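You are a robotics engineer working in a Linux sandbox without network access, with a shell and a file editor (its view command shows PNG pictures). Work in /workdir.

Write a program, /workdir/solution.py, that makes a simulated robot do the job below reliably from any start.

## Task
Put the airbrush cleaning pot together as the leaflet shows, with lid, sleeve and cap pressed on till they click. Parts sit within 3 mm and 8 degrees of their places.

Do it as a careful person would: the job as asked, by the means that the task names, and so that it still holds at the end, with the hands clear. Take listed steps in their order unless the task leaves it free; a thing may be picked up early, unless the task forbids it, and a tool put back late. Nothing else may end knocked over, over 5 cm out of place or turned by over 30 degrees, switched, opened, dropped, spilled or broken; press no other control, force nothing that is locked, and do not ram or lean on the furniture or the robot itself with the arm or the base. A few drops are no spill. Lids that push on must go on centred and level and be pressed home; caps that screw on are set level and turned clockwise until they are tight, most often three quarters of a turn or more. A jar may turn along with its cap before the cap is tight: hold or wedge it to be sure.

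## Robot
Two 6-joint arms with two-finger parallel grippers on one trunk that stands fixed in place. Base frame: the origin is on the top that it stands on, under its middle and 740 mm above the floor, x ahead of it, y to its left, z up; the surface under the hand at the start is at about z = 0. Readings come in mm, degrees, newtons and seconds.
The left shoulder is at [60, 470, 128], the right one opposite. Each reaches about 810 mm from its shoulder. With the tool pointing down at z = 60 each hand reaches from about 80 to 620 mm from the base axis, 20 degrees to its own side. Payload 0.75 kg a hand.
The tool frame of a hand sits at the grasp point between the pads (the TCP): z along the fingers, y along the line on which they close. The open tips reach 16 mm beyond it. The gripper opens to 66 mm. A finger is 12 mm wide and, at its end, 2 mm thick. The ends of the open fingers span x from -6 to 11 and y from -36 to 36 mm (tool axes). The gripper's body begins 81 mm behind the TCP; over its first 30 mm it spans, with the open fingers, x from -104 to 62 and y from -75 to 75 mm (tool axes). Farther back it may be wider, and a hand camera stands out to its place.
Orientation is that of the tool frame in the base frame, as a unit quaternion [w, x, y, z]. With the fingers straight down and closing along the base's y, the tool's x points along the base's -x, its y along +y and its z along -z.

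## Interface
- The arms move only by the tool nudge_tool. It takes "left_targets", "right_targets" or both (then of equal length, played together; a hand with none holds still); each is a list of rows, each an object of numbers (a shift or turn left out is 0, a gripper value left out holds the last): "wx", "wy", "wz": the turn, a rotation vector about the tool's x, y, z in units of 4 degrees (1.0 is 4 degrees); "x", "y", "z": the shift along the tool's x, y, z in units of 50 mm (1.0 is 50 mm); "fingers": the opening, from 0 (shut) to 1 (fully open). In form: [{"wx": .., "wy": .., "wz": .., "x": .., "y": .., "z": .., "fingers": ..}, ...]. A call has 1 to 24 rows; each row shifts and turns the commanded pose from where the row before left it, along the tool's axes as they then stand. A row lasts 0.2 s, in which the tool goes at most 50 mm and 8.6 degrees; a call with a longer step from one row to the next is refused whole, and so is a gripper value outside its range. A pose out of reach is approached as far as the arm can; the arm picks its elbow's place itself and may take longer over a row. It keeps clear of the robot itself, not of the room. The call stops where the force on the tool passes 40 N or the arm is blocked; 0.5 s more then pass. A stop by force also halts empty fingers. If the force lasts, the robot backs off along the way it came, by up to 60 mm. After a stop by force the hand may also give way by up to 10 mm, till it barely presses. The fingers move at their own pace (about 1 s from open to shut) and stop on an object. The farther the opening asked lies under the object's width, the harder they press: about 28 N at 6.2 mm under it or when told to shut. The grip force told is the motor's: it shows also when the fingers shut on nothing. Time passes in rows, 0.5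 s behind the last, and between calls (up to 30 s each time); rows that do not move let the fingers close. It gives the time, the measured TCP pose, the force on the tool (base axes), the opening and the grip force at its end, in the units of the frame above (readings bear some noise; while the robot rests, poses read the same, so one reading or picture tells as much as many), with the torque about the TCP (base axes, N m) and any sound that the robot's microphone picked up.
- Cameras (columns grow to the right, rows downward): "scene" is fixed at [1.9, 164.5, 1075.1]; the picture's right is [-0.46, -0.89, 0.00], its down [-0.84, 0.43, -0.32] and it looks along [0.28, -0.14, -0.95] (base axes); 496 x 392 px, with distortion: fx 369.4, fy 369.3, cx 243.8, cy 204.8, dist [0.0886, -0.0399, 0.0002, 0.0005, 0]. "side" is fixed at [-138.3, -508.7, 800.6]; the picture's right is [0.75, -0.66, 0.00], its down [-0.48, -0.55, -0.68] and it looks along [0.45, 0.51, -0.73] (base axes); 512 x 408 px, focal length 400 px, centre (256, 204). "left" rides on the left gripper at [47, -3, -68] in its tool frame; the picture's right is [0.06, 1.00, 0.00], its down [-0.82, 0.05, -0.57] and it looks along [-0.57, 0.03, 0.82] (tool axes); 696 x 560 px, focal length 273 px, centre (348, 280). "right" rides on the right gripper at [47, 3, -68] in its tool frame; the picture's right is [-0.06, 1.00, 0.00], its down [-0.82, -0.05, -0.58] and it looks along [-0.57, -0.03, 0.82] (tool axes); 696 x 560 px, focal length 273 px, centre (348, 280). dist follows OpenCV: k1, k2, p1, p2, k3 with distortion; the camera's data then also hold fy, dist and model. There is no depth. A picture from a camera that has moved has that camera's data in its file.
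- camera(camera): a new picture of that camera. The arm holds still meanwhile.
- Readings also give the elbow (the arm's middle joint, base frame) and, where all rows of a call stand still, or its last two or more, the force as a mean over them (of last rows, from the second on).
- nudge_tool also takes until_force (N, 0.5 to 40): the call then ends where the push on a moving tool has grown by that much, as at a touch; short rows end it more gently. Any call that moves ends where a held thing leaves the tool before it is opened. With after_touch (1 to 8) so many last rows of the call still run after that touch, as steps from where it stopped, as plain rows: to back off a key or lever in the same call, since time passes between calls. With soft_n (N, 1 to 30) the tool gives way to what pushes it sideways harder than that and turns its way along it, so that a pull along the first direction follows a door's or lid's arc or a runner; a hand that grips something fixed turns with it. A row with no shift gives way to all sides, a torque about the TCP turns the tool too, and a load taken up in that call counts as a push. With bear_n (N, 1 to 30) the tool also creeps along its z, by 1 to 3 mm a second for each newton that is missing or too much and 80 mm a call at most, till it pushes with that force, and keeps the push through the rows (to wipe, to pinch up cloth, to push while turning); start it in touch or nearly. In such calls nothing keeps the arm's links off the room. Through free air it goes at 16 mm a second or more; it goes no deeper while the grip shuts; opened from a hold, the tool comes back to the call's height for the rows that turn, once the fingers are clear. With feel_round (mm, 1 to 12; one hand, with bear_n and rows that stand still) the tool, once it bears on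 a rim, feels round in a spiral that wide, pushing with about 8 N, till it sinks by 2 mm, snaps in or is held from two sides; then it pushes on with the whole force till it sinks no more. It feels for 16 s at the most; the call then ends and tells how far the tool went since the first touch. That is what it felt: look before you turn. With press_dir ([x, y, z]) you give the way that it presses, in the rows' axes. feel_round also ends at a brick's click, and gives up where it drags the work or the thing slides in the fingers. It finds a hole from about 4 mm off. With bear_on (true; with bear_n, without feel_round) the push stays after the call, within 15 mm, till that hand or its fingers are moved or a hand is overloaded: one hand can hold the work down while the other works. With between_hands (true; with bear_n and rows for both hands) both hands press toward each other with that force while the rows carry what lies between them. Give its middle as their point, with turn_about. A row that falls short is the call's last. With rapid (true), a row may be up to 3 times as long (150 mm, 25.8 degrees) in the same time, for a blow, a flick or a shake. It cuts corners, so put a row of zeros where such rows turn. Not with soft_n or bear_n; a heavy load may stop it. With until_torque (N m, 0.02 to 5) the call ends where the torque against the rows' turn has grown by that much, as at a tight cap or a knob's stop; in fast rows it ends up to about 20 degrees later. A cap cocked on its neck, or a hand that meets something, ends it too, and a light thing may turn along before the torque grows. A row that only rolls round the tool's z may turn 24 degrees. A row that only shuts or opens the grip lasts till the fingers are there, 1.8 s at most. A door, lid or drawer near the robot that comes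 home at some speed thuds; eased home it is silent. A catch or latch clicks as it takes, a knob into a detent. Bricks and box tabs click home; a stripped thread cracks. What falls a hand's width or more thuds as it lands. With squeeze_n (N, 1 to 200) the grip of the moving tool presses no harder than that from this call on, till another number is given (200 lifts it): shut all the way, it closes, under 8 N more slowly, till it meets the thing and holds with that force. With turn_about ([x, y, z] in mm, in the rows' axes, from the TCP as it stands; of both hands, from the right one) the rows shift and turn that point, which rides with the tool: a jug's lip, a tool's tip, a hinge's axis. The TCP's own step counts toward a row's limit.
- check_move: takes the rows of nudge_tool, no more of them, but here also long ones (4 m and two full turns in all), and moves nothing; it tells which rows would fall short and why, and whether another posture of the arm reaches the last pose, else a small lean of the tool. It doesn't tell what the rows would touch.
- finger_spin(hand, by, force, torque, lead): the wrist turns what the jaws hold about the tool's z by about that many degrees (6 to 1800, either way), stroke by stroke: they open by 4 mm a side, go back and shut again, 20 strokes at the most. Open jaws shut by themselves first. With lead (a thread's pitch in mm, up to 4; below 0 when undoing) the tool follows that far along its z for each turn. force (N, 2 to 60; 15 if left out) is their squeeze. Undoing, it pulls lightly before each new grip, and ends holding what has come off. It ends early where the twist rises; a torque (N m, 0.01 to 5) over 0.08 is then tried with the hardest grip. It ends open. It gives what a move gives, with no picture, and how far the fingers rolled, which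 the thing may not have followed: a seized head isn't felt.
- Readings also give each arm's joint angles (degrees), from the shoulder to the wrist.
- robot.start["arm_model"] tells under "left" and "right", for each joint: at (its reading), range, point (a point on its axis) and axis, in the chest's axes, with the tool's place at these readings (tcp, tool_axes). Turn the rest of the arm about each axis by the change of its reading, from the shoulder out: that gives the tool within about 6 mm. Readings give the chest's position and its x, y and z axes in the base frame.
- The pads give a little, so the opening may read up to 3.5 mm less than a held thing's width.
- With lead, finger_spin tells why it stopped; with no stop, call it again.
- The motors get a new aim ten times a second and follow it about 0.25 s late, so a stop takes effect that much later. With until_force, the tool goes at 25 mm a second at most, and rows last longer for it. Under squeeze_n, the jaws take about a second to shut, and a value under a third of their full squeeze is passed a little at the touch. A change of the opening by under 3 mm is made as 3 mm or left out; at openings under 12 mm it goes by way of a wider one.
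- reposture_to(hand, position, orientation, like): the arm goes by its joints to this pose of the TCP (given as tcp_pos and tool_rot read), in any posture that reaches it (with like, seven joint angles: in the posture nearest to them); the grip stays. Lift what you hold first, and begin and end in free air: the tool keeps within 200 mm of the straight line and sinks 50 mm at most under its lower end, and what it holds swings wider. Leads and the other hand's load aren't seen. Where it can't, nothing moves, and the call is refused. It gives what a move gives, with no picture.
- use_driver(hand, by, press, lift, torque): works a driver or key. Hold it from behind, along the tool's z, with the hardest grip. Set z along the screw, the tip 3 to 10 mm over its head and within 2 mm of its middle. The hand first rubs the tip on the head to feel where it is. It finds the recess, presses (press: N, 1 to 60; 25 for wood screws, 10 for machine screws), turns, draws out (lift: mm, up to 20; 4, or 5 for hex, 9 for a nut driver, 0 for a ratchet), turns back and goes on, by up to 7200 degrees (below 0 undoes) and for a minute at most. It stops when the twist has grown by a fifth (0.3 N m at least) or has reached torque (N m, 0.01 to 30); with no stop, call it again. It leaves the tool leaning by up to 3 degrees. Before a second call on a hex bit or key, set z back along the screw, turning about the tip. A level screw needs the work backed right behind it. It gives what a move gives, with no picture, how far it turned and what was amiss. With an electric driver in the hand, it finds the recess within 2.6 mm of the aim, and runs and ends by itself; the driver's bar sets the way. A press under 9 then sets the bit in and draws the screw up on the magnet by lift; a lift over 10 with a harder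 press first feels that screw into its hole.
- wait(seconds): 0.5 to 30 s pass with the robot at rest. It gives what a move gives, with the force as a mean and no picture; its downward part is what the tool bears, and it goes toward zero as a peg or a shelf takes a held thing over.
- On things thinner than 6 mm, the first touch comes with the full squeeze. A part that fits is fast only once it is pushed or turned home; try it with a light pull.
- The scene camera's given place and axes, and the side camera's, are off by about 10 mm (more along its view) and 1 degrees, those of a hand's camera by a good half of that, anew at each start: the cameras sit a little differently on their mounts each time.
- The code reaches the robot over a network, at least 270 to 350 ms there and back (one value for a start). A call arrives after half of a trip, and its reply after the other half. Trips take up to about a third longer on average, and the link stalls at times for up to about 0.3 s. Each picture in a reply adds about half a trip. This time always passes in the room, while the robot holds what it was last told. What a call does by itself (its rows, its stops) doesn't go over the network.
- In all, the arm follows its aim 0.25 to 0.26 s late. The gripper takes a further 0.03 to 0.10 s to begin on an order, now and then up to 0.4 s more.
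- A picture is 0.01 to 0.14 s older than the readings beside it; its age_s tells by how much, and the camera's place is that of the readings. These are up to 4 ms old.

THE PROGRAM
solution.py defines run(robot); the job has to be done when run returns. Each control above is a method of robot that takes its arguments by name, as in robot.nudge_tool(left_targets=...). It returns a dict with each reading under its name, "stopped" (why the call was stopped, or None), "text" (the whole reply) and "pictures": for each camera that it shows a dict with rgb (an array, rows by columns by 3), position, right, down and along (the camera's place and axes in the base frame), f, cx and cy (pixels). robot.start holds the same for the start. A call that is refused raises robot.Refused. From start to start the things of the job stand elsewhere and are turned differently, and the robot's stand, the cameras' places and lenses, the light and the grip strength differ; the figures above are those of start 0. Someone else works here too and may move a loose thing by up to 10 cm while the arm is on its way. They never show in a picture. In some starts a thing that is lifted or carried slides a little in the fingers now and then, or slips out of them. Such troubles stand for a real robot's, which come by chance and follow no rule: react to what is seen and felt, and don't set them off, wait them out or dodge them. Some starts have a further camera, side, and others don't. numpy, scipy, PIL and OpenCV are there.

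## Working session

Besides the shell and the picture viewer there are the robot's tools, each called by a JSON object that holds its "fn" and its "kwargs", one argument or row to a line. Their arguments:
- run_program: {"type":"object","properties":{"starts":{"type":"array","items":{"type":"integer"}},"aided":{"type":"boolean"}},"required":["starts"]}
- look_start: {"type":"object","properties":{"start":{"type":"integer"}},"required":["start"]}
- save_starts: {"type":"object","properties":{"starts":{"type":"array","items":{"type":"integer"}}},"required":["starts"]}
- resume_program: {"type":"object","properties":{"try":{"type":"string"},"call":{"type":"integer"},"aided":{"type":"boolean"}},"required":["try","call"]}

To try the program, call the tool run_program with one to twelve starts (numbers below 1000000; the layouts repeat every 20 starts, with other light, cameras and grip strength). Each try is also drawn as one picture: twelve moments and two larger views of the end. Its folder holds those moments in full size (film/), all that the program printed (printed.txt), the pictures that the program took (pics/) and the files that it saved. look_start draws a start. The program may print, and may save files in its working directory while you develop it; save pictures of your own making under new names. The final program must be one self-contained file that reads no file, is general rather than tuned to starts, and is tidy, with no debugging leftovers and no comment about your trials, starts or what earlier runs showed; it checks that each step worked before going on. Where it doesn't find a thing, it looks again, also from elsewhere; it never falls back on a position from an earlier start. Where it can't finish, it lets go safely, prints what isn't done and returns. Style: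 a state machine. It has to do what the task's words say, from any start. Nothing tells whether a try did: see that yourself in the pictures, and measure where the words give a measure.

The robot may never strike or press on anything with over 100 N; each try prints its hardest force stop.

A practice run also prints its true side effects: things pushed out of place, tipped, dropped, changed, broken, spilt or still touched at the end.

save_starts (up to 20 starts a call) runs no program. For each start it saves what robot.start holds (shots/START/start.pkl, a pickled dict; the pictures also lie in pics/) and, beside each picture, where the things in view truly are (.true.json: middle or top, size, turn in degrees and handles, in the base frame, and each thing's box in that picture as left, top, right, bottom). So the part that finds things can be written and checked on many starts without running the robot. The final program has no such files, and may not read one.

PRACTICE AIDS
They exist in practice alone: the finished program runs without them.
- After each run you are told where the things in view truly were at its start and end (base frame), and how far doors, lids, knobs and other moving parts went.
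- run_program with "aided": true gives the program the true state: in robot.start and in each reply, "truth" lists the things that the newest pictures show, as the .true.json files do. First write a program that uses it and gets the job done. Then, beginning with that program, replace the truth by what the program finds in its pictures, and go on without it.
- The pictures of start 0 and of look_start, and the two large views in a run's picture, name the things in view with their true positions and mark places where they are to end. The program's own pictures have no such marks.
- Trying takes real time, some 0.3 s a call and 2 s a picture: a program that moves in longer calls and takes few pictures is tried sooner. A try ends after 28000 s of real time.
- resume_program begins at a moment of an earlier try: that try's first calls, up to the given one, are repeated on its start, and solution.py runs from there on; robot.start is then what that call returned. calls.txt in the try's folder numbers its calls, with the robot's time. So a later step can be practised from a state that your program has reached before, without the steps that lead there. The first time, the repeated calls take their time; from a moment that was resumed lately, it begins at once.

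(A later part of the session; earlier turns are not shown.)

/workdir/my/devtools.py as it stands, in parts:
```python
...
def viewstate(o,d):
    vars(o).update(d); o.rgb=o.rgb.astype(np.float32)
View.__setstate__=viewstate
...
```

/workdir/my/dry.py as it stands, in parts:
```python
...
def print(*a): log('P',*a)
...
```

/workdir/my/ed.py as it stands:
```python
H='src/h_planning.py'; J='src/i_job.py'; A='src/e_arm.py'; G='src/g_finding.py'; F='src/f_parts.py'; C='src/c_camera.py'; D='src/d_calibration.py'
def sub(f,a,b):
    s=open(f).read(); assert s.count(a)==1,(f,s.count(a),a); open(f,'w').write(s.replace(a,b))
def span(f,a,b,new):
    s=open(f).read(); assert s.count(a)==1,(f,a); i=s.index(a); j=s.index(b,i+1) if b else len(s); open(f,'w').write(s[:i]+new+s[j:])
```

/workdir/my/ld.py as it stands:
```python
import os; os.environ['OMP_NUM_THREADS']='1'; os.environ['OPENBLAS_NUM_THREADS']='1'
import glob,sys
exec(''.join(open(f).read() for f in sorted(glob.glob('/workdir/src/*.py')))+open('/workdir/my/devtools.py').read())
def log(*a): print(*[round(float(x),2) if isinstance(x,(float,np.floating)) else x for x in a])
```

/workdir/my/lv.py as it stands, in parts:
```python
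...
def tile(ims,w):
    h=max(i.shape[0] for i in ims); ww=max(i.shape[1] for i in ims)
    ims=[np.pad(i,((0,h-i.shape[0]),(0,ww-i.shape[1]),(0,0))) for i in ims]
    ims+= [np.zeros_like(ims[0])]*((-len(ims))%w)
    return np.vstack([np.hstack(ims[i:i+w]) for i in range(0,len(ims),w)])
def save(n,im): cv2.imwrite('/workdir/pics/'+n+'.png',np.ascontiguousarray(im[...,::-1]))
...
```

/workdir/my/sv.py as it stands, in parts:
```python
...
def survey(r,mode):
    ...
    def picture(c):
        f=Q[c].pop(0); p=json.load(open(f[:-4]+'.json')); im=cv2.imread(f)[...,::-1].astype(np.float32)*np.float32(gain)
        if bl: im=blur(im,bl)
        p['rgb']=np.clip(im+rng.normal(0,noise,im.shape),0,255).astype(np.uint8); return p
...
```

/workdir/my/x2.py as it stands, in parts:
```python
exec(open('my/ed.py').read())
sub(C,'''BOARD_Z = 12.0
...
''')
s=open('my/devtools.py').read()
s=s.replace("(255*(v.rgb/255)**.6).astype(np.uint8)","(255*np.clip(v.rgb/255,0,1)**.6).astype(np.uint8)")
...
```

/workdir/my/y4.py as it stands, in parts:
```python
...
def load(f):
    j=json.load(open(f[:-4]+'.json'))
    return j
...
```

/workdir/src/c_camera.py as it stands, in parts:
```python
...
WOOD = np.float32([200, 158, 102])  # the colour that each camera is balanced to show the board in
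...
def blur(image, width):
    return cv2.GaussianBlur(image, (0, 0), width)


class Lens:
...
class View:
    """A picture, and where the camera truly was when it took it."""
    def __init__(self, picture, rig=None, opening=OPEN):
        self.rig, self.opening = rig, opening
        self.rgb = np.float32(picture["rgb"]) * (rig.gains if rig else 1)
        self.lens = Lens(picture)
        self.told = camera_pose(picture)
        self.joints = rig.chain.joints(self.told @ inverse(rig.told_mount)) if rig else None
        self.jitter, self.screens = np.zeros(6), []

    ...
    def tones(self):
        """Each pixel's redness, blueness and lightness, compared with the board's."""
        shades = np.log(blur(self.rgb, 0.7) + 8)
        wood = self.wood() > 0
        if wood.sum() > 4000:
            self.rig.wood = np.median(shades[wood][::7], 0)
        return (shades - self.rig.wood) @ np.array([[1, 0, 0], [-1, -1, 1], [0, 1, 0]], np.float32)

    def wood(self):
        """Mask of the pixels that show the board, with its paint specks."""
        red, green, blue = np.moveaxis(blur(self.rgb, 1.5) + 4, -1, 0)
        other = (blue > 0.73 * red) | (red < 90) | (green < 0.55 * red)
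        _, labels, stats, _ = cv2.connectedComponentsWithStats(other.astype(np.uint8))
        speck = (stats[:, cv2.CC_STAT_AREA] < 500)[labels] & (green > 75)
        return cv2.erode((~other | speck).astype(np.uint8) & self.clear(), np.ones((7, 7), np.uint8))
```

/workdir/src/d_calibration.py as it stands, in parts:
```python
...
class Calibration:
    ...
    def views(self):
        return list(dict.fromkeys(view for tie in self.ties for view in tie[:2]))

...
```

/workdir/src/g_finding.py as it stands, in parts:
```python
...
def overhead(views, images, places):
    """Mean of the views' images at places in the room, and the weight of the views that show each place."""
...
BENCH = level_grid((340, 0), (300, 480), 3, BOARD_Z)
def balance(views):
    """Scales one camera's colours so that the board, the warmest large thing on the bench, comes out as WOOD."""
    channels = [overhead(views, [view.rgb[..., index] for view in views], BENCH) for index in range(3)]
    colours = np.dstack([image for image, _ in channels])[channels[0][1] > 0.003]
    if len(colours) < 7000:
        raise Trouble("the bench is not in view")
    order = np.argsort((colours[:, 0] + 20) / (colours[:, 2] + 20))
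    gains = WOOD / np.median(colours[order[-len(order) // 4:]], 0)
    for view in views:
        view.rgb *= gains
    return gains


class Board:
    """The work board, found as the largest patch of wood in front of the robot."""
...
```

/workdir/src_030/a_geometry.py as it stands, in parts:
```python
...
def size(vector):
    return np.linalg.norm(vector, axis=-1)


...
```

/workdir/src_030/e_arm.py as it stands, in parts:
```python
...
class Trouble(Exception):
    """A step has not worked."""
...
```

```bash
cd /workdir && python - <<'EOF'
exec(open('my/ed.py').read())
sub(G,"channels[0][1] > 0.003]","channels[0][1] > 1e-4]")
EOF
cat > my/y6.py <<'EOF'
exec(open('my/lv.py').read())
import json
bad=0;E=[]
for d in sorted(glob.glob('shots/*')):
    st=pickle.load(open(d+'/start.pkl','rb')); T=None
    for f in glob.glob(d+'/pics/*.true.json'):
        j=json.load(open(f)); j=j if isinstance(j,list) else j.get('things',j.get('truth'))
        for t in j:
            if t['name']=='work board': T=t
    o=[]
    for g in ((1,1,1),(.8,1,1.25),(1.2,1,.78),(.5,.5,.5),(1.3,1.3,1.3)):
        p=dict(st['pictures']['scene']); p['rgb']=np.clip(p['rgb']*np.array(g),0,255).astype(np.uint8)
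        v=[View(p)]; ga=balance(v); o.append(Board(v).middle[:2])
    o=np.array(o); c=np.array(T.get('centre',T.get('top',T.get('middle')))[:2]) if T else o[0]
    E.append(size(o-c))
    if size(o-c).max()>40: print(d,o-c)
print(np.quantile(E,[.5,.9,1],axis=0))
EOF
python my/y6.py; (python my/sv.py cool,warm,dark,bright,blur runs/031_start40 runs/031_start42 runs/031_start33 > my/s1.txt 2>&1 & python my/sv.py cool,warm,dark,bright,blur runs/031_start3[579] > my/s2.txt 2>&1; wait); cat my/s1.txt my/s2.txt
```

```text
shots/1001 [[  -1.15 -150.  ]
 [  -1.15 -150.  ]
 [  -1.5  -150.  ]
 [  -1.15 -150.  ]
 [  -1.61 -149.04]]
shots/1016 [[  -9. -130.]
 [  -9. -130.]
 [  -9. -130.]
 [  -9. -130.]
 [  -9. -130.]]
shots/1025 [[ 13.5 -13.5]
 [ 13.5 -13.5]
 [ 22.5 -51. ]
 [ 13.5 -13.5]
 [ 87.   12. ]]
shots/1037 [[  9.47  -5.95]
 [  8.5   -5.5 ]
 [ 24.96  -5.81]
 [  9.47  -5.95]
 [-43.3  -71.78]]
shots/1056 [[ -10.5  -145.  ]
 [ -12.31 -143.43]
 [ -12.34  -22.14]
 [ -10.5  -145.  ]
 [  60.56  -82.85]]
shots/1057 [[-35.08 -22.69]
 [-35.08 -22.69]
 [-35.08 -22.72]
 [-35.08 -22.69]
 [-35.08 -22.69]]
shots/1058 [[ -2.94 -74.22]
 [ -2.79 -74.26]
 [ -2.49 -74.25]
 [ -2.45 -74.3 ]
 [ -2.79 -74.26]]
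shots/5 [[ 0.   0. ]
 [ 0.   0. ]
 [91.5  1.5]
 [ 0.   0. ]
 [91.5  1.5]]
[[ 14.78  14.77  14.93  14.78  15.15]
 [ 32.82  32.82  33.56  32.82  37.95]
 [150.01 150.01 150.01 150.01 149.05]]
031_start40 cool [1.12 0.86 0.65] [1.06 0.83 0.62] lost [] [] jar 0.1 lid 0.1 sleeve 0.1 rest 0.1 felt 0.0 cap 0.1 board 0
031_start40 warm [0.78 0.88 1.05] [0.78 0.85 1.01] lost [] [] jar 0.1 lid 0.1 sleeve 0.1 rest 0.1 felt 0.1 cap 0.1 board 1
031_start40 dark [1.78 1.73 1.61] [1.69 1.67 1.54] lost [] [] jar 0.5 lid 0.4 sleeve 0.3 rest 0.4 felt 0.4 cap 0.4 board 1
031_start40 bright [0.78 0.67 0.62] [0.78 0.66 0.6 ] lost ['jar', 'rest'] [] lid 0.2 sleeve 8.0 felt 0.2 cap 0.3 board 117
031_start40 blur [0.89 0.86 0.8 ] [0.85 0.83 0.77] lost [] [] jar 0.4 lid 0.2 sleeve 0.3 rest 0.4 felt 0.4 cap 0.3 board 0
031_start42 cool [1.05 0.81 0.63] [1.11 0.86 0.65] lost [] [] jar 0.1 lid 0.0 sleeve 0.0 rest 0.1 felt 0.1 cap 0.0 board 0
031_start42 warm [0.78 0.82 1.02] [0.79 0.88 1.07] lost ['jar', 'felt'] [] lid 0.1 sleeve 0.1 rest 0.1 cap 0.1 board 17
031_start42 dark [1.68 1.62 1.57] [1.78 1.72 1.63] lost [] [] jar 0.2 lid 0.1 sleeve 0.2 rest 0.1 felt 0.2 cap 0.1 board 0
031_start42 bright [0.78 0.64 0.6 ] [0.78 0.67 0.63] lost ['jar', 'rest'] [] lid 0.1 sleeve 12.3 felt 0.3 cap 0.1 board 84
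031_start42 blur [0.84 0.81 0.78] [0.89 0.86 0.81] lost [] [] jar 0.3 lid 0.2 sleeve 0.2 rest 0.2 felt 0.2 cap 0.2 board 0
031_start33 cool [1.25 1.   0.79] [1.09 0.84 0.64] lost [] [] jar 0.0 lid 0.0 sleeve 0.0 rest 0.0 felt 0.0 cap 0.0 board 0
031_start33 warm [0.84 1.   1.27] [0.79 0.85 1.04] lost [] [] jar 0.1 lid 0.1 sleeve 0.1 rest 0.3 felt 0.1 cap 0.2 board 1
031_start33 dark [2.   2.   1.97] [1.74 1.68 1.58] lost [] [] jar 0.1 lid 0.0 sleeve 0.2 rest 0.0 felt 0.1 cap 0.1 board 0
031_start33 bright [0.8  0.76 0.74] [0.78 0.68 0.61] lost ['jar', 'rest'] [] lid 0.0 sleeve 0.0 felt 0.2 cap 0.2 board 7
031_start33 blur [1.   1.   0.98] [0.87 0.84 0.79] lost [] [] jar 0.3 lid 0.2 sleeve 0.2 rest 0.1 felt 0.1 cap 0.1 board 1
031_start35 cool [1.11 0.82 0.61] [1.11 0.84 0.64] lost [] [] jar 2.9 lid 0.0 sleeve 0.0 rest 0.0 felt 0.1 cap 0.0 board 2
031_start35 warm [0.79 0.82 0.98] [0.79 0.85 1.04] lost ['rest'] [] jar 2.8 lid 0.1 sleeve 0.1 felt 0.0 cap 0.0 board 10
031_start35 dark [1.77 1.65 1.53] [1.77 1.67 1.59] lost [] [] jar 2.7 lid 0.1 sleeve 0.0 rest 0.0 felt 0.0 cap 0.1 board 2
031_start35 bright [0.78 0.64 0.57] [0.78 0.65 0.61] lost ['jar', 'rest'] [] lid 0.1 sleeve 0.1 felt 0.2 cap 0.1 board 53
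031_start35 blur [0.88 0.82 0.76] [0.89 0.84 0.79] lost [] [] jar 2.4 lid 0.1 sleeve 0.1 rest 0.1 felt 0.2 cap 0.1 board 2
031_start37 cool [1.35 1.07 0.83] [1.3  1.06 0.83] lost [] [] jar 0.0 lid 0.0 sleeve 0.0 rest 0.0 felt 0.0 cap 0.0 board 0
031_start37 warm [0.89 1.07 1.33] [0.86 1.05 1.33] lost [] [] jar 0.1 lid 0.1 sleeve 0.0 rest 0.1 felt 0.0 cap 0.0 board 0
031_start37 dark [2.15 2.15 2.09] [2.07 2.11 2.08] lost [] [] jar 0.2 lid 0.1 sleeve 0.1 rest 0.1 felt 0.1 cap 0.1 board 0
031_start37 bright [0.82 0.8  0.78] [0.8  0.8  0.79] lost [] [] jar 0.4 lid 0.0 sleeve 0.0 rest 0.2 felt 0.0 cap 0.0 board 0
031_start37 blur [1.07 1.07 1.04] [1.04 1.06 1.04] lost [] [] jar 0.2 lid 0.2 sleeve 0.1 rest 0.2 felt 0.1 cap 0.1 board 1
031_start39 cool [1.14 0.95 0.78] [1.   0.8  0.64] lost [] [] jar 0.0 lid 0.0 sleeve 0.0 rest 0.0 felt 0.1 cap 0.0 board 0
031_start39 warm [0.79 0.96 1.28] [0.78 0.82 1.06] lost ['jar', 'rest', 'felt'] [] lid 0.1 sleeve 7.8 cap 0.1 board 122
031_start39 dark [1.82 1.9  1.96] [1.6  1.58 1.58] lost [] [] jar 0.2 lid 0.1 sleeve 0.1 rest 0.1 felt 0.1 cap 0.1 board 1
031_start39 bright [0.78 0.73 0.75] [0.78 0.67 0.65] lost ['jar', 'rest'] [] lid 0.1 sleeve 7.8 felt 0.2 cap 0.1 board 122
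031_start39 blur [0.91 0.95 0.98] [0.8  0.79 0.79] lost [] [] jar 0.2 lid 0.2 sleeve 0.1 rest 0.2 felt 0.1 cap 0.1 board 1
```

```bash
cd /workdir && cat > my/y7.py <<'EOF'
exec(open('my/lv.py').read())
R=[]
for d in sorted(glob.glob('shots/*')):
    for cam in ('left','right','scene'):
        im=cv2.imread(d+'/pics/000_%s.png'%cam)[...,::-1].astype(np.float32)
        px=blur(im,1)[:250 if cam!='scene' else 400].reshape(-1,3); m=(px[:,2]<.74*px[:,0])&(px[:,1]>.68*px[:,0])&(px[:,0]>130)
        if m.sum()>8000: R.append((np.median(px[m,0]),(px[m,0]>250).mean(),d[6:],cam,np.median(px[m],0)))
R.sort(key=lambda r:-r[0])
print(len(R),np.quantile([r[0] for r in R],[0,.1,.5,.9,1]))
for r in R[:14]: print(r)
save('g1',tile([cv2.resize(cv2.imread('shots/%s/pics/000_%s.png'%r[2:4])[...,::-1],(464,373),interpolation=cv2.INTER_AREA) for r in R[:6]],3))
EOF
python my/y7.py
```

```text
239 [153.58 175.54 200.44 228.66 254.07]
(np.float32(254.07086), np.float64(0.7942144429305105), '11', 'right', array([254.07, 221.74, 152.86], dtype=float32))
(np.float32(253.74052), np.float64(0.5525744288973802), '5', 'right', array([253.74, 207.06, 133.42], dtype=float32))
(np.float32(252.42963), np.float64(0.5558552328261872), '15', 'right', array([252.43, 204.1 , 140.33], dtype=float32))
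(np.float32(251.58046), np.float64(0.6002173027298655), '5', 'left', array([251.58, 203.29, 129.72], dtype=float32))
(np.float32(247.98825), np.float64(0.43673745836464684), '10', 'left', array([247.99, 201.3 , 139.  ], dtype=float32))
(np.float32(246.82974), np.float64(0.43108041607982217), '1010', 'right', array([246.83, 186.78, 118.99], dtype=float32))
(np.float32(246.56654), np.float64(0.4576938347229312), '1026', 'right', array([246.57, 198.85, 141.02], dtype=float32))
(np.float32(245.44269), np.float64(0.38286263170403234), '1001', 'right', array([245.44, 193.22, 123.49], dtype=float32))
(np.float32(243.33656), np.float64(0.44310612034041164), '1039', 'right', array([243.34, 182.38, 124.96], dtype=float32))
(np.float32(239.91307), np.float64(0.14368839237708345), '1037', 'right', array([239.91, 196.2 , 134.08], dtype=float32))
(np.float32(238.90668), np.float64(0.10839583837406243), '1059', 'left', array([238.91, 175.21, 102.61], dtype=float32))
(np.float32(238.76295), np.float64(0.1366268268516225), '1020', 'left', array([238.76, 188.27, 118.35], dtype=float32))
(np.float32(238.3935), np.float64(0.32734437684721557), '1041', 'left', array([238.39, 189.63, 121.37], dtype=float32))
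(np.float32(237.45563), np.float64(0.3712005535143389), '1058', 'right', array([237.46, 187.58, 123.51], dtype=float32))
```

View /workdir/pics/g1.png

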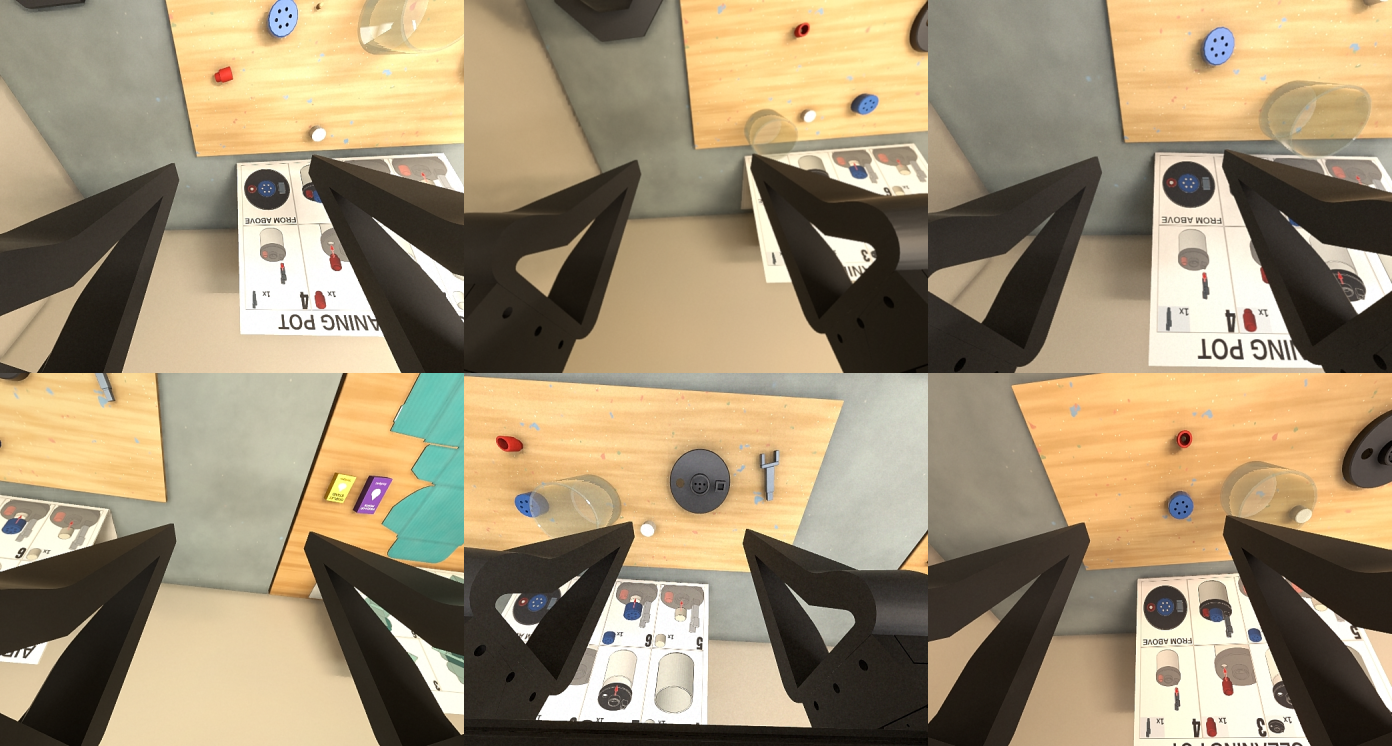

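```bash
cd /workdir && python - <<'EOF'
exec(open('my/ed.py').read())
sub(C,'''        self.lens = Lens(picture)
        self.told''','''        self.burnt = picture["rgb"].max(2) > 250
        self.lens = Lens(picture)
        self.told''')
sub(C,"wood = self.wood() > 0\n","wood = (self.wood() > 0) & ~self.burnt\n")
span(G,'    channels = [overhead(','    for view in views:\n        view.rgb *=','''    images = [np.dstack([view.rgb, view.burnt]) for view in views]
    channels = [overhead(views, [image[..., index] for image in images], BENCH) for index in range(4)]
    colours = np.dstack([channel for channel, _ in channels])[channels[0][1] > 1e-4]
    if len(colours) < 7000:
        raise Trouble("the bench is not in view")
    warmth = (colours[:, 0] + colours[:, 1] + 40) / (colours[:, 2] + 20)
    warm = colours[warmth > np.quantile(warmth, 0.75)]
    gains = WOOD / np.median(warm[warm[:, 3] <= np.quantile(warm[:, 3], 0.05), :3], 0)
''')
s=open('my/devtools.py').read()
s=s.replace("o.rgb=o.rgb.astype(np.float32)","o.rgb=o.rgb.astype(np.float32); vars(o).setdefault('burnt',o.rgb.max(2)>250)")
open('my/devtools.py','w').write(s)
EOF
python my/y6.py | tail -22; (python my/sv.py plain,warm,bright runs/031_start4[012] runs/031_start33 > my/s1.txt 2>&1 & python my/sv.py plain,warm,bright runs/031_start3[2579] > my/s2.txt 2>&1; wait); cat my/s1.txt my/s2.txt
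```

```text
 [ -10.5  -145.  ]
 [ -11.94 -154.18]
 [ -10.5  -145.  ]
 [ -10.5  -154.  ]]
shots/1057 [[-35.08 -22.69]
 [-35.08 -22.69]
 [-35.08 -22.72]
 [-35.08 -22.69]
 [-35.08 -22.69]]
shots/1058 [[ -2.49 -74.25]
 [ -2.79 -74.26]
 [ -2.91 -74.07]
 [ -2.45 -74.3 ]
 [ -2.81 -73.98]]
shots/5 [[  0.    0. ]
 [  9.    1.5]
 [  9.    0. ]
 [  9.    1.5]
 [100.5   3. ]]
[[ 14.78  14.89  14.91  14.78  15.01]
 [ 32.82  32.82  32.66  32.82  33.53]
 [150.01 150.01 154.64 150.01 154.36]]
031_start40 plain [0.89 0.86 0.8 ] [0.89 0.88 0.82] lost [] [] jar 0.1 lid 0.1 sleeve 0.1 rest 0.1 felt 0.1 cap 0.1 board 0
031_start40 warm [0.9  1.05 1.27] [0.88 1.03 1.28] lost ['jar'] [] lid 0.1 sleeve 0.1 rest 0.1 felt 0.1 cap 0.1 board 0
031_start40 bright [0.9  0.86 0.77] [1.11 1.08 0.91] lost ['jar'] [] lid 0.1 sleeve 0.0 rest 0.2 felt 0.1 cap 0.1 board 63
031_start41 plain [1.1  0.9  0.78] [1.05 1.05 1.03] lost [] [] 
031_start41 warm [0.92 0.9  1.01] [0.89 1.08 1.37] lost [] [] 
031_start41 bright [0.86 0.71 0.63] [0.88 0.89 0.89] lost [] [] 
031_start42 plain [0.87 0.84 0.82] [0.91 0.88 0.84] lost [] [] jar 0.1 lid 0.0 sleeve 0.0 rest 0.0 felt 0.0 cap 0.0 board 0
031_start42 warm [0.9  1.02 1.26] [0.89 1.03 1.29] lost ['jar', 'felt'] [] lid 0.1 sleeve 0.1 rest 0.1 cap 0.1 board 0
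031_start42 bright [0.98 0.9  0.79] [0.89 0.79 0.7 ] lost ['jar', 'rest'] [] lid 0.1 sleeve 12.2 felt 0.3 cap 0.1 board 139
031_start33 plain [0.99 1.   0.98] [0.96 0.95 0.91] lost [] [] jar 0.0 lid 0.1 sleeve 0.0 rest 0.1 felt 0.1 cap 0.1 board 0
031_start33 warm [0.9  1.08 1.39] [0.9  1.03 1.27] lost ['jar'] [] lid 0.0 sleeve 0.1 rest 0.2 felt 0.1 cap 0.1 board 0
031_start33 bright [0.89 0.85 0.81] [1.08 0.96 0.82] lost ['jar', 'rest', 'felt'] [] lid 0.1 sleeve 0.1 cap 0.3 board 87
031_start32 plain [0.95 0.93 0.96] [0.9  0.88 0.9 ] lost [] [] jar 0.1 lid 0.1 sleeve 0.1 rest 0.1 felt 0.1 cap 0.1 board 0
031_start32 warm [0.91 1.04 1.35] [0.93 1.03 1.34] lost ['felt'] [] jar 0.3 lid 0.2 sleeve 0.1 rest 0.3 cap 0.1 board 1
031_start32 bright [0.92 0.85 0.83] [2.71 2.46 2.01] lost ['jar', 'felt'] [] lid 0.1 sleeve 8.1 rest 0.3 cap 0.1 board 80
031_start35 plain [0.89 0.84 0.78] [0.9  0.85 0.81] lost [] [] jar 2.8 lid 0.0 sleeve 0.0 rest 0.0 felt 0.0 cap 0.0 board 2
031_start35 warm [0.92 1.02 1.22] [0.87 1.   1.27] lost [] [] jar 2.5 lid 0.0 sleeve 0.0 rest 0.0 felt 0.0 cap 0.0 board 1
031_start35 bright [0.89 0.77 0.65] [0.94 0.81 0.7 ] lost ['jar', 'rest', 'felt'] [] lid 0.1 sleeve 0.1 cap 0.1 board 53
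031_start37 plain [1.07 1.07 1.04] [1.03 1.05 1.03] lost [] [] jar 0.0 lid 0.0 sleeve 0.0 rest 0.0 felt 0.0 cap 0.0 board 0
031_start37 warm [0.91 1.09 1.37] [0.91 1.12 1.45] lost [] [] jar 0.1 lid 0.1 sleeve 0.1 rest 0.1 felt 0.0 cap 0.0 board 0
031_start37 bright [0.88 0.89 0.87] [0.92 0.95 0.95] lost [] [] jar 0.5 lid 0.1 sleeve 0.0 rest 0.2 felt 0.1 cap 0.0 board 0
031_start39 plain [0.92 0.96 1.  ] [0.94 0.98 0.99] lost [] [] jar 0.0 lid 0.0 sleeve 0.0 rest 0.0 felt 0.0 cap 0.0 board 0
031_start39 warm [0.92 1.16 1.54] [0.92 1.06 1.26] lost ['jar', 'rest', 'felt'] [] lid 0.1 sleeve 7.8 cap 328.2 board 146
031_start39 bright [0.97 0.96 0.94] [1.27 1.2  0.99] lost ['jar', 'rest'] [] lid 0.1 sleeve 7.8 felt 0.2 cap 0.1 board 113
```

```bash
cd /workdir && cat > my/y8.py <<'EOF'
import sys; sys.argv=['','plain']
exec(open('my/sv.py').read())
ims=[]
B0=Board
class Board(B0):
    def __init__(s,views):
        if len(views)>1:
            w=overhead(views,[v.wood() for v in views],BENCH)[0]
            ims.append(np.repeat((255*w).astype(np.uint8)[...,None],3,2))
            for v in (views[1],views[8]):
                r=blur(v.rgb,1.5)+4; x=np.clip((r[...,2]/r[...,0]-.4)/.6,0,1)
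                im=cv2.applyColorMap((255*x).astype(np.uint8),cv2.COLORMAP_JET)[...,::-1].copy(); im[v.wood()>0]//=2
                ims.append(cv2.resize(im,(321,258)))
        B0.__init__(s,views)
for r,m in (('39','plain'),('39','warm'),('41','plain'),('35','plain'),('32','plain'),('40','bright')): survey('runs/031_start'+r,m)
save('g1',tile(ims,6))
EOF
python my/y8.py
```

```text
031_start39 plain [0.92 0.96 1.  ] [0.94 0.98 0.99] lost [] [] jar 0.0 lid 0.0 sleeve 0.0 rest 0.0 felt 0.0 cap 0.0 board 0
031_start39 warm [0.92 1.16 1.54] [0.92 1.06 1.26] lost ['jar', 'rest', 'felt'] [] lid 0.1 sleeve 7.8 cap 328.2 board 146
031_start41 plain [1.1  0.9  0.78] [1.05 1.05 1.03] lost [] [] 
031_start35 plain [0.89 0.84 0.78] [0.9  0.85 0.81] lost [] [] jar 2.8 lid 0.0 sleeve 0.0 rest 0.0 felt 0.0 cap 0.0 board 2
031_start32 plain [0.95 0.93 0.96] [0.9  0.88 0.9 ] lost [] [] jar 0.1 lid 0.1 sleeve 0.1 rest 0.1 felt 0.1 cap 0.1 board 0
031_start40 bright [0.9  0.86 0.77] [1.11 1.08 0.91] lost ['jar'] [] lid 0.1 sleeve 0.0 rest 0.2 felt 0.1 cap 0.1 board 63
```

View /workdir/pics/g1.png

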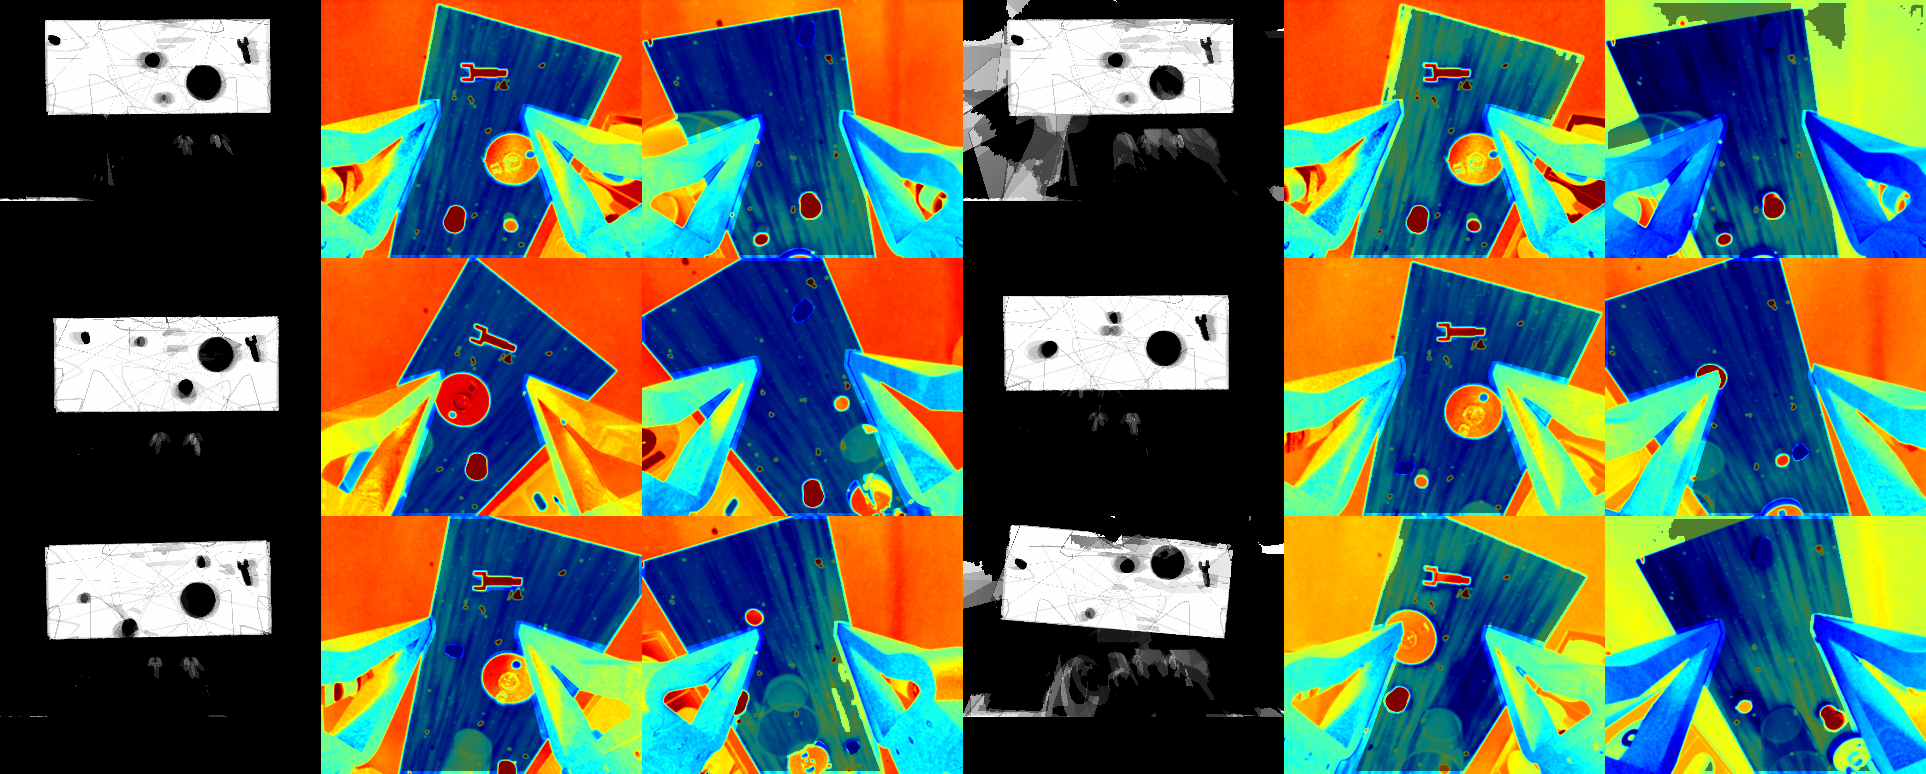

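```bash
cd /workdir && python - <<'EOF'
exec(open('my/ed.py').read())
sub(C,"blue > 0.73 * red","blue > 0.7 * red")
EOF
grep -n "== insert lid" -A75 runs/031_start31/log.txt | sed 's/np.float64//g' | cut -c1-150 | head -90
```

```text
30:== insert lid call 55 t 129.4
31-   4 held lid [(0.91)] [-0.11  0.01  0.1   0.09  0.14 -0.02] 31.0 26.1
32-   5 side lid 0.99 [-0.09  0.07  0.1   0.15 -0.04 -0.08]
33-   6 jar jar 0.88 [ 1.15  1.84  0.68 -0.03  0.02 -0.  ]
34-peck (0, 0) 15 [ 0.21  0.01 10.6 ] [ 0.42 -0.58 10.4 ] [ 0.23 -0.27  9.4 ] end [ 0.43  0.57  8.33  0.08 -0.54  0.07] [  6.2 -15.6  11.4]
35-     push 6 [ 0.9 -5.4  5.2] [ 0.05 -0.09  0.19 -0.09 -0.17 -0.03] 0
36-     push 10 [  4.3 -12.2  12.4] [ 0.12 -0.1   0.36 -0.16 -0.25  0.04] 0
37-     push 14 [ 1.2 -3.1  8.4] [ 0.12 -0.14  0.46 -0.16 -0.31 -0.1 ] 0
38-     push 18 [ 0.6 -0.9 12.2] [ 0.08 -0.05  0.54  0.01 -0.33 -0.01] 0
39-pushed [-1.17  0.93  5.82 -0.01 -0.23  0.32] [ 0.   0.9 -1. ]
40-lowered [-1.11  1.21  5.75  0.13 -0.69  0.21] [ 1.  -2.4  5. ]
41-     push 6 [  4.3 -10.2  10. ] [-0.01 -0.03  0.05 -0.   -0.02 -0.01] 0
42-     push 10 [  6.1 -13.2  15.7] [ 0.07 -0.02  0.14 -0.16 -0.1  -0.  ] 0
43-     push 14 [ 0.5 -0.8  9.3] [ 0.06 -0.08  0.24 -0.17 -0.16 -0.12] 0
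44-     push 18 [  4.7 -11.1  20.3] [ 0.09 -0.16  0.42 -0.25 -0.33 -0.07] 0
45-pushed [-1.62  0.71  4.94 -0.24 -0.88  0.41] [-0.4 -0.3 -1.8]
46-== release lid call 89 t 169.9
47-== check lid call 95 t 185.8
48-   7 sits lid [(0.9), (0.9), (0.64)] [ 0.84 -0.66  4.57 -3.05 -6.63 -0.03]
49-   TRUTH lid [1.0, 2.0, 54.0] y-90.0 t8; jar [211.   4.  57.]
50-== press lid call 98 t 189.8
51-press right lean  0 bend 68 q4    1 q5  77 q6   13 | [ 28.67 -20.08  14.  ]
52-   8 sits lid [(0.99), (0.99), (0.99)] [ 0.04  0.22  4.67 -2.9  -6.62 -0.12]
53-touch [-0.31  0.35  9.74] [ 3.4  7.8 13.6]
54-     push 12 [ 0.9  5.6 14.8] [-0.05 -0.22  0.44  0.17 -0.22 -0.09] 0
55-     push 18 [ 1.4  4.3 22.8] [ 0.03 -0.36  0.66  0.01 -0.47  0.02] 0
56-     push 22 [ 2.6  8.7 27.8] [ 0.06 -0.41  0.8  -0.08 -0.64  0.07] 0
57-     push 26 [ 1.3  0.8 26.8] [ 0.03 -0.43  0.83  0.01 -0.57  0.01] 0
58-      call 129 {} stopped in row 3 (right hand): the force on the tool passed its limit at 40 N (the readings are from after the stop); the command
59-TROUBLE Trouble('the right arm was stopped: stopped in row 3 (right hand): the force on the tool passed its limit at 40 N (the readings are from af
60-== recover lid call 129 t 239.4
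61-== find lid call 132 t 244.4
62-== check lid call 132 t 244.4
63-   9 sits lid [(0.98), (0.98), (0.98)] [ 0.6   0.39  4.46 -4.94 -4.17  0.53]
64-   TRUTH lid [2.0, 1.0, 54.0] y-89.0 t7; jar [211.   4.  57.]
65-== press lid call 135 t 248.7
66-press right lean  0 bend 67 q4    1 q5  78 q6  -16 | [ 22.7  -26.64  14.  ]
67-   10 sits lid [(0.97), (0.97), (0.97)] [-0.01 -0.29  4.4  -4.9  -4.14 -0.12]
68-touch [0.12 0.2  8.83] [ 0.9  4.4 12.8]
69-     push 12 [-0.2 -1.8 10.9] [-0.04 -0.04  0.06  0.1  -0.08 -0.06] 0
70-     push 18 [-1.   2.8 17.9] [-0.03 -0.06  0.12  0.1  -0.11 -0.05] 0
71-     push 22 [ 1.8  7.6 25.6] [-0.03 -0.08  0.17  0.1  -0.14 -0.05] 0
72-     push 26 [ 0.1  1.4 25. ] [ 0.   -0.08  0.17  0.06  0.01 -0.01] 0
73-     push 29 [-0.9 -3.6 26.8] [ 0.06 -0.12  0.29  0.01  0.09  0.05] 0
74-      call 160 {} stopped in row 3 (right hand): the force on the tool passed its limit at 40 N (the readings are from after the stop); the command
75-TROUBLE Trouble('the right arm was stopped: stopped in row 3 (right hand): the force on the tool passed its limit at 40 N (the readings are from af
76-== recover lid call 160 t 285.7
77-== find lid call 163 t 290.7
78-== check lid call 163 t 290.7
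79-   11 sits lid [(0.96), (0.96), (0.56)] [-0.15 -0.7   0.9  -0.02  0.29 -1.92]
80-   TRUTH lid [0.0, 0.0, 50.0] y-91.0 t0; jar [211.   4.  57.]
81-== press lid call 166 t 294.9
82-press left lean  0 bend 58 q4   -1 q5  84 q6   -3 | [ 0.  0. 14.]
83-   12 sits lid [(0.9), (0.9), (0.9)] [ 0.09 -0.38  0.5  -0.09  0.43  0.03]
84-touch [ 1.11 -0.44  1.15] [ 1.1 -1.2  8.9]
85-     push 12 [-0.1 -1.2 11.7] [ 0.    0.    0.01 -0.   -0.02  0.  ] 0
86-     push 18 [ 2.9 -6.3 21.5] [ 0.01  0.01  0.02  0.   -0.03  0.01] 0
87-      call 190 {} None ['heard: snap']
88-     push 22 [ 2.5 -4.4 22.6] [-0.02  0.04  0.19  0.02 -0.07 -0.12] 1
89-pressed [ 0.82  0.09 -0.04] [-1.1  0.1  0.5]
90-== check lid call 192 t 340.1
91-   13 sits lid [(0.94), (0.94), (0.66)] [ 0.23  0.54 -0.84 -0.1   0.38 -0.25]
92-   TRUTH lid [0.0, 0.0, 49.0] y-91.0 t0; jar [211.   4.  57.]
93-== tick_off lid call 195 t 344.6
94-== find lid call 195 t 344.6
95-== approach sleeve call 195 t 344.6
96-plan sleeve right 5.16 False lean 42 bend 93 q4  -22 q5  85 q6  -27 | lean 48 bend 92 q4   56 q5  60 q6 -104 |
97-     sight sleeve [ 266.55 -249.43   21.32] 101 90 1.0 1.0
98-   14 spot sleeve 1.0 0.33 0.02
99-== pick sleeve call 199 t 356.1
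100-grip [-0.1   0.7   0.53] 13.5 15.5 [-2.9 -4.2  5.7]
101-   15 held sleeve [(0.92)] [ 0.22  0.07  0.46  0.17  0.02 -0.12] 13.5 15.0
102-== carry sleeve call 206 t 366.3
103-   16 held sleeve [(0.86)] [ 0.7   0.08  0.18  0.22  0.42 -0.11] 13.5 15.2
104-   17 lid lid [(0.97)] [ 0.61  0.52 -0.25 -0.06  0.16  0.06]
105-== aim sleeve call 209 t 376.1
```

```bash
cd /workdir && grep -n "== approach cap" -A100 runs/031_start37/log.txt | sed 's/np.float64//g' | grep -v "side lid\| lid lid\|  push " | cut -c1-190 | head -70; grep -n "== approach felt" -A20 runs/031_start35/log.txt | sed 's/np.float64//g' | cut -c1-170
```

```text
163:== approach cap call 404 t 590.3
164-plan cap right 1.27 False lean 20 bend 92 q4    2 q5  38 q6  -11 | lean 20 bend 54 q4    4 q5  65 q6  -18 |
165-     sight cap [341.23 -81.25  11.8 ] 60 0 0.97 0.87
166-   52 spot cap 0.95 0.28 0.03
167-== pick cap call 407 t 595.0
168-grip [-0.11  0.05 -0.5 ] 37.4 20.8 [-0.3 -1.9 -1.2]
169-   53 held cap [(0.92)] [ 0.65 -0.05  0.87  0.42  0.05 -0.56] 37.4 20.9
170-== carry cap call 417 t 607.4
171-   54 held cap [(0.94)] [ 0.19  0.02  1.23  0.46  0.38 -0.61] 37.4 20.7
173-== aim cap call 419 t 613.0
174-watch lean 50 bend 78 q4  -40 q5  46 q6   57 | 251.6
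175-== insert cap call 422 t 620.9
178-   58 held cap [(0.91)] [ 0.73  0.03  0.83  0.17 -1.07 -0.21] 37.4 21.0
179-   59 held cap [(0.91)] [ 0.73  0.03  0.83  0.17 -1.07 -0.21] 37.4 21.0
180-peck (0, 0) 15 [ 1.49  1.4  29.78] [-0.26  0.3  29.22] end [ 0.4  -0.49 27.83  0.03 -0.36  0.06] [-6.3 -6.1 -0.5]
181-== insert cap call 441 t 640.0
184-   62 held cap [(0.9)] [ 0.78  0.01  0.79 -0.   -0.76  0.01] 37.4 21.2
185-   63 held cap [(0.9)] [ 0.78  0.01  0.79 -0.   -0.76  0.01] 37.4 21.2
186-peck (-0.5, 0) 21 [-0.37 -0.51 12.67] [-0.39 -0.71 11.26] [-0.39 -0.71 11.36] end [-0.54  0.04 11.38  0.03 -0.14 -0.01] [4.4 4.7 3. ]
187-== insert cap call 466 t 666.4
190-   66 held cap [(0.92)] [ 0.64 -0.02  0.88 -0.22 -0.93  0.3 ] 37.6 21.3
191-   67 held cap [(0.92)] [ 0.64 -0.02  0.88 -0.22 -0.93  0.3 ] 37.6 21.3
192-peck (-0.5, 0.5) 16 [-0.37 -0.17 28.81] [-0.13  0.08 27.33] end [ 1.44  0.14 25.64 -0.13 -0.69  0.12] [3.7 4.7 4.3]
193-== insert cap call 486 t 687.2
196-   70 held cap [(0.94)] [ 0.8  -0.07  0.82 -0.32 -1.09  0.44] 37.6 20.7
197-   71 held cap [(0.94)] [ 0.8  -0.07  0.82 -0.32 -1.09  0.44] 37.6 20.7
198-peck (-0.5, 0) 11 [-0.16  0.6  27.15] [-0.26  0.5  27.05] end [-0.07  0.48 29.63 -0.22 -0.44 -0.16] [-14.2 -14.6  -5.4]
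199-== insert cap call 501 t 702.1
202-   74 held cap [(0.89)] [ 0.62 -0.08  0.98 -0.31 -0.51  0.42] 37.4 20.8
203-   75 held cap [(0.89)] [ 0.62 -0.08  0.98 -0.31 -0.51  0.42] 37.4 20.8
204-peck (0, 0.5) 19 [-1.16  0.87 29.93] [-1.59  0.44 27.43] end [ 0.78 -0.26 23.04 -0.1  -0.27 -0.28] [1.5 0.8 4.4]
205-== insert cap call 524 t 725.9
208-   78 held cap [(0.92)] [ 0.49  0.02  0.98 -0.04 -0.05  0.06] 37.4 20.7
209-   79 held cap [(0.92)] [ 0.49  0.02  0.98 -0.04 -0.05  0.06] 37.4 20.7
210-peck (-1, 0) 19 [-1.35 -0.03 12.54] [-1.29  0.08 11.24] [-1.16  0.34 11.36] end [-0.07  0.64 10.59 -0.07 -0.43  0.05] [14.7 14.1  5.5]
212-pushed [-1.77  0.66  9.35 -0.03  0.1  -0.  ] [5.2 5.4 0.6]
213-== insert cap call 549 t 752.8
216-   82 held cap [(0.88)] [ 0.45  0.07  0.98  0.03 -0.07 -0.04] 37.4 20.9
217-   83 held cap [(0.88)] [ 0.45  0.07  0.98  0.03 -0.07 -0.04] 37.4 20.9
218-peck (-0.5, -0.5) 29 [-0.55 -0.39 30.58] [-0.55 -0.19 29.38] end [-0.67  0.19 15.07 -0.02 -0.17 -0.09] [-0.5  0.4  3.5]
219-== insert cap call 582 t 787.3
222-   86 held cap [(0.94)] [ 0.73 -0.01  0.81 -0.19 -0.95  0.27] 37.4 21.0
223-   87 held cap [(0.94)] [ 0.73 -0.01  0.81 -0.19 -0.95  0.27] 37.4 21.0
224-peck (0.5, 0) 12 [ 0.82 -1.51 29.76] [ 0.72 -1.51 29.76] end [ 1.31 -0.92 31.59 -0.1  -0.45  0.17] [-6.  -5.7  1.5]
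225-== insert cap call 598 t 803.2
228-   90 held cap [(0.91)] [ 0.75 -0.02  0.8  -0.19 -0.95  0.26] 37.4 20.5
229-   91 held cap [(0.91)] [ 0.75 -0.02  0.8  -0.19 -0.95  0.26] 37.4 20.5
230-peck (-1, 0.5) 23 [-0.84  0.32 11.79] [-0.84  0.32 11.49] [-0.83  0.05 10.81] end [-0.61  0.47 10.78 -0.15 -0.09 -0.17] [-5.7 -6.7  0.1]
234-pushed [-2.69  0.64  2.22  0.03  1.13 -0.21] [-6.5 -7.6 -3.5]
235-lowered [-1.34  0.69  1.63 -0.02  0.77 -0.33] [ 9.4 10.  12.6]
236-== release cap call 634 t 840.9
237-== check cap call 639 t 850.9
239-   93 sits cap [(0.93), (0.96), (0.96)] [-0.36 -0.01  1.63  0.07 -0.1  -0.  ]
240-   TRUTH lid [0.0, 0.0, 49.0] y-89.0 t0; sleeve [0.0, -31.0, 54.0] y171.0 t0; rest [-1.0, 32.0, 85.0] y-89.0 t0; filter [0.0, 1.0, 59.0] y35.0 t0; cap [0.0, 0.0, 62.0] y-78.0 t0; jar [44
241-== press cap call 642 t 854.4
242-press right lean 22 bend 55 q4   -0 q5  63 q6   -6 | [ 0.  0. 24.]
244-   95 sits cap [(0.99), (0.99), (0.65)] [-0.49 -0.07  1.98  0.09 -0.13 -0.  ]
245-touch [0.92 0.45 2.25] [10.9 11.5 12.4]
247-      call 665 {} None ['heard: snap']
249-pressed [ 0.47 -0.07  1.33] [8.9 9.4 9.6]
250-== check cap call 667 t 888.5
252-   97 sits cap [(0.89), (0.9), (0.64)] [-0.33  0.27  0.47  0.29 -0.23 -0.  ]
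253-   TRUTH lid [0.0, 0.0, 49.0] y-89.0 t0; sleeve [1.0, -32.0, 54.0] y171.0 t0; rest [-1.0, 31.0, 85.0] y-89.0 t0; filter [0.0, 0.0, 59.0] y35.0 t0; cap [0.0, 0.0, 61.0] y-78.0 t0; jar [44
254-== tick_off cap call 670 t 892.2
255-== find cap call 670 t 892.2
256-== inspect None call 670 t 892.2
258-   99 sits sleeve [(1.0), (1.0), (1.0)] [-0.27  0.06  0.44 -0.25  0.25 -0.  ]
260-   101 sits rest [(0.78), (0.78), (0.72)] [ 0.71  0.3   0.56  0.68 -1.09 -1.56]
261-== finish None call 674 t 897.6
262-   TRUTH lid [0.0, 0.0, 49.0] y-89.0 t0; sleeve [1.0, -32.0, 54.0] y171.0 t0; rest [-1.0, 31.0, 85.0] y-89.0 t0; filter [0.0, 0.0, 59.0] y35.0 t0; cap [0.0, 0.0, 61.0] y-78.0 t0; jar [44
139:== approach felt call 290 t 466.3
140-plan felt right 1.48 False lean  0 bend 72 q4   -1 q5  66 q6   -1 | lean  0 bend 51 q4   -1 q5  85 q6  -38 |
141-     sight felt [256.08 -36.07  11.91] 70 0 0.9 0.85
142-   39 spot felt 0.89 0.14 0.03
143-== pick felt call 294 t 476.3
144-grip [-0.17 -0.52  0.98] 17.9 5.8 [3. 7. 0.]
145-   40 held felt [(1.0)] [ 0.18 -0.16  0.1  -0.05 -0.5   0.6 ] 15.9 9.1
146-== carry felt call 302 t 487.3
147-   41 held felt [(0.84)] [-0.   -0.12  0.41 -0.16  0.33  1.65] 15.9 9.2
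148-   42 lid lid [(0.95)] [ 0.02 -0.07  0.05  0.16 -0.19  0.12]
149-== aim felt call 304 t 493.5
150-watch lean 50 bend 53 q4   45 q5  72 q6  -77 | 241.89
151-TROUBLE Trouble('the left arm has no free way') 
152-== recover felt call 305 t 495.5
153-== find felt call 307 t 500.1
154-== carry felt call 307 t 500.1
155-   43 held felt [(0.94)] [-0.12 -0.05  0.45 -0.32  0.73  2.58] 15.9 8.8
156-   44 lid lid [(0.97)] [ 0.    0.14  0.11 -0.03 -0.03  0.06]
157-== aim felt call 309 t 502.9
158-watch lean 40 bend 69 q4   -3 q5  55 q6   -0 | 301.36
159-== insert felt call 312 t 510.2
```

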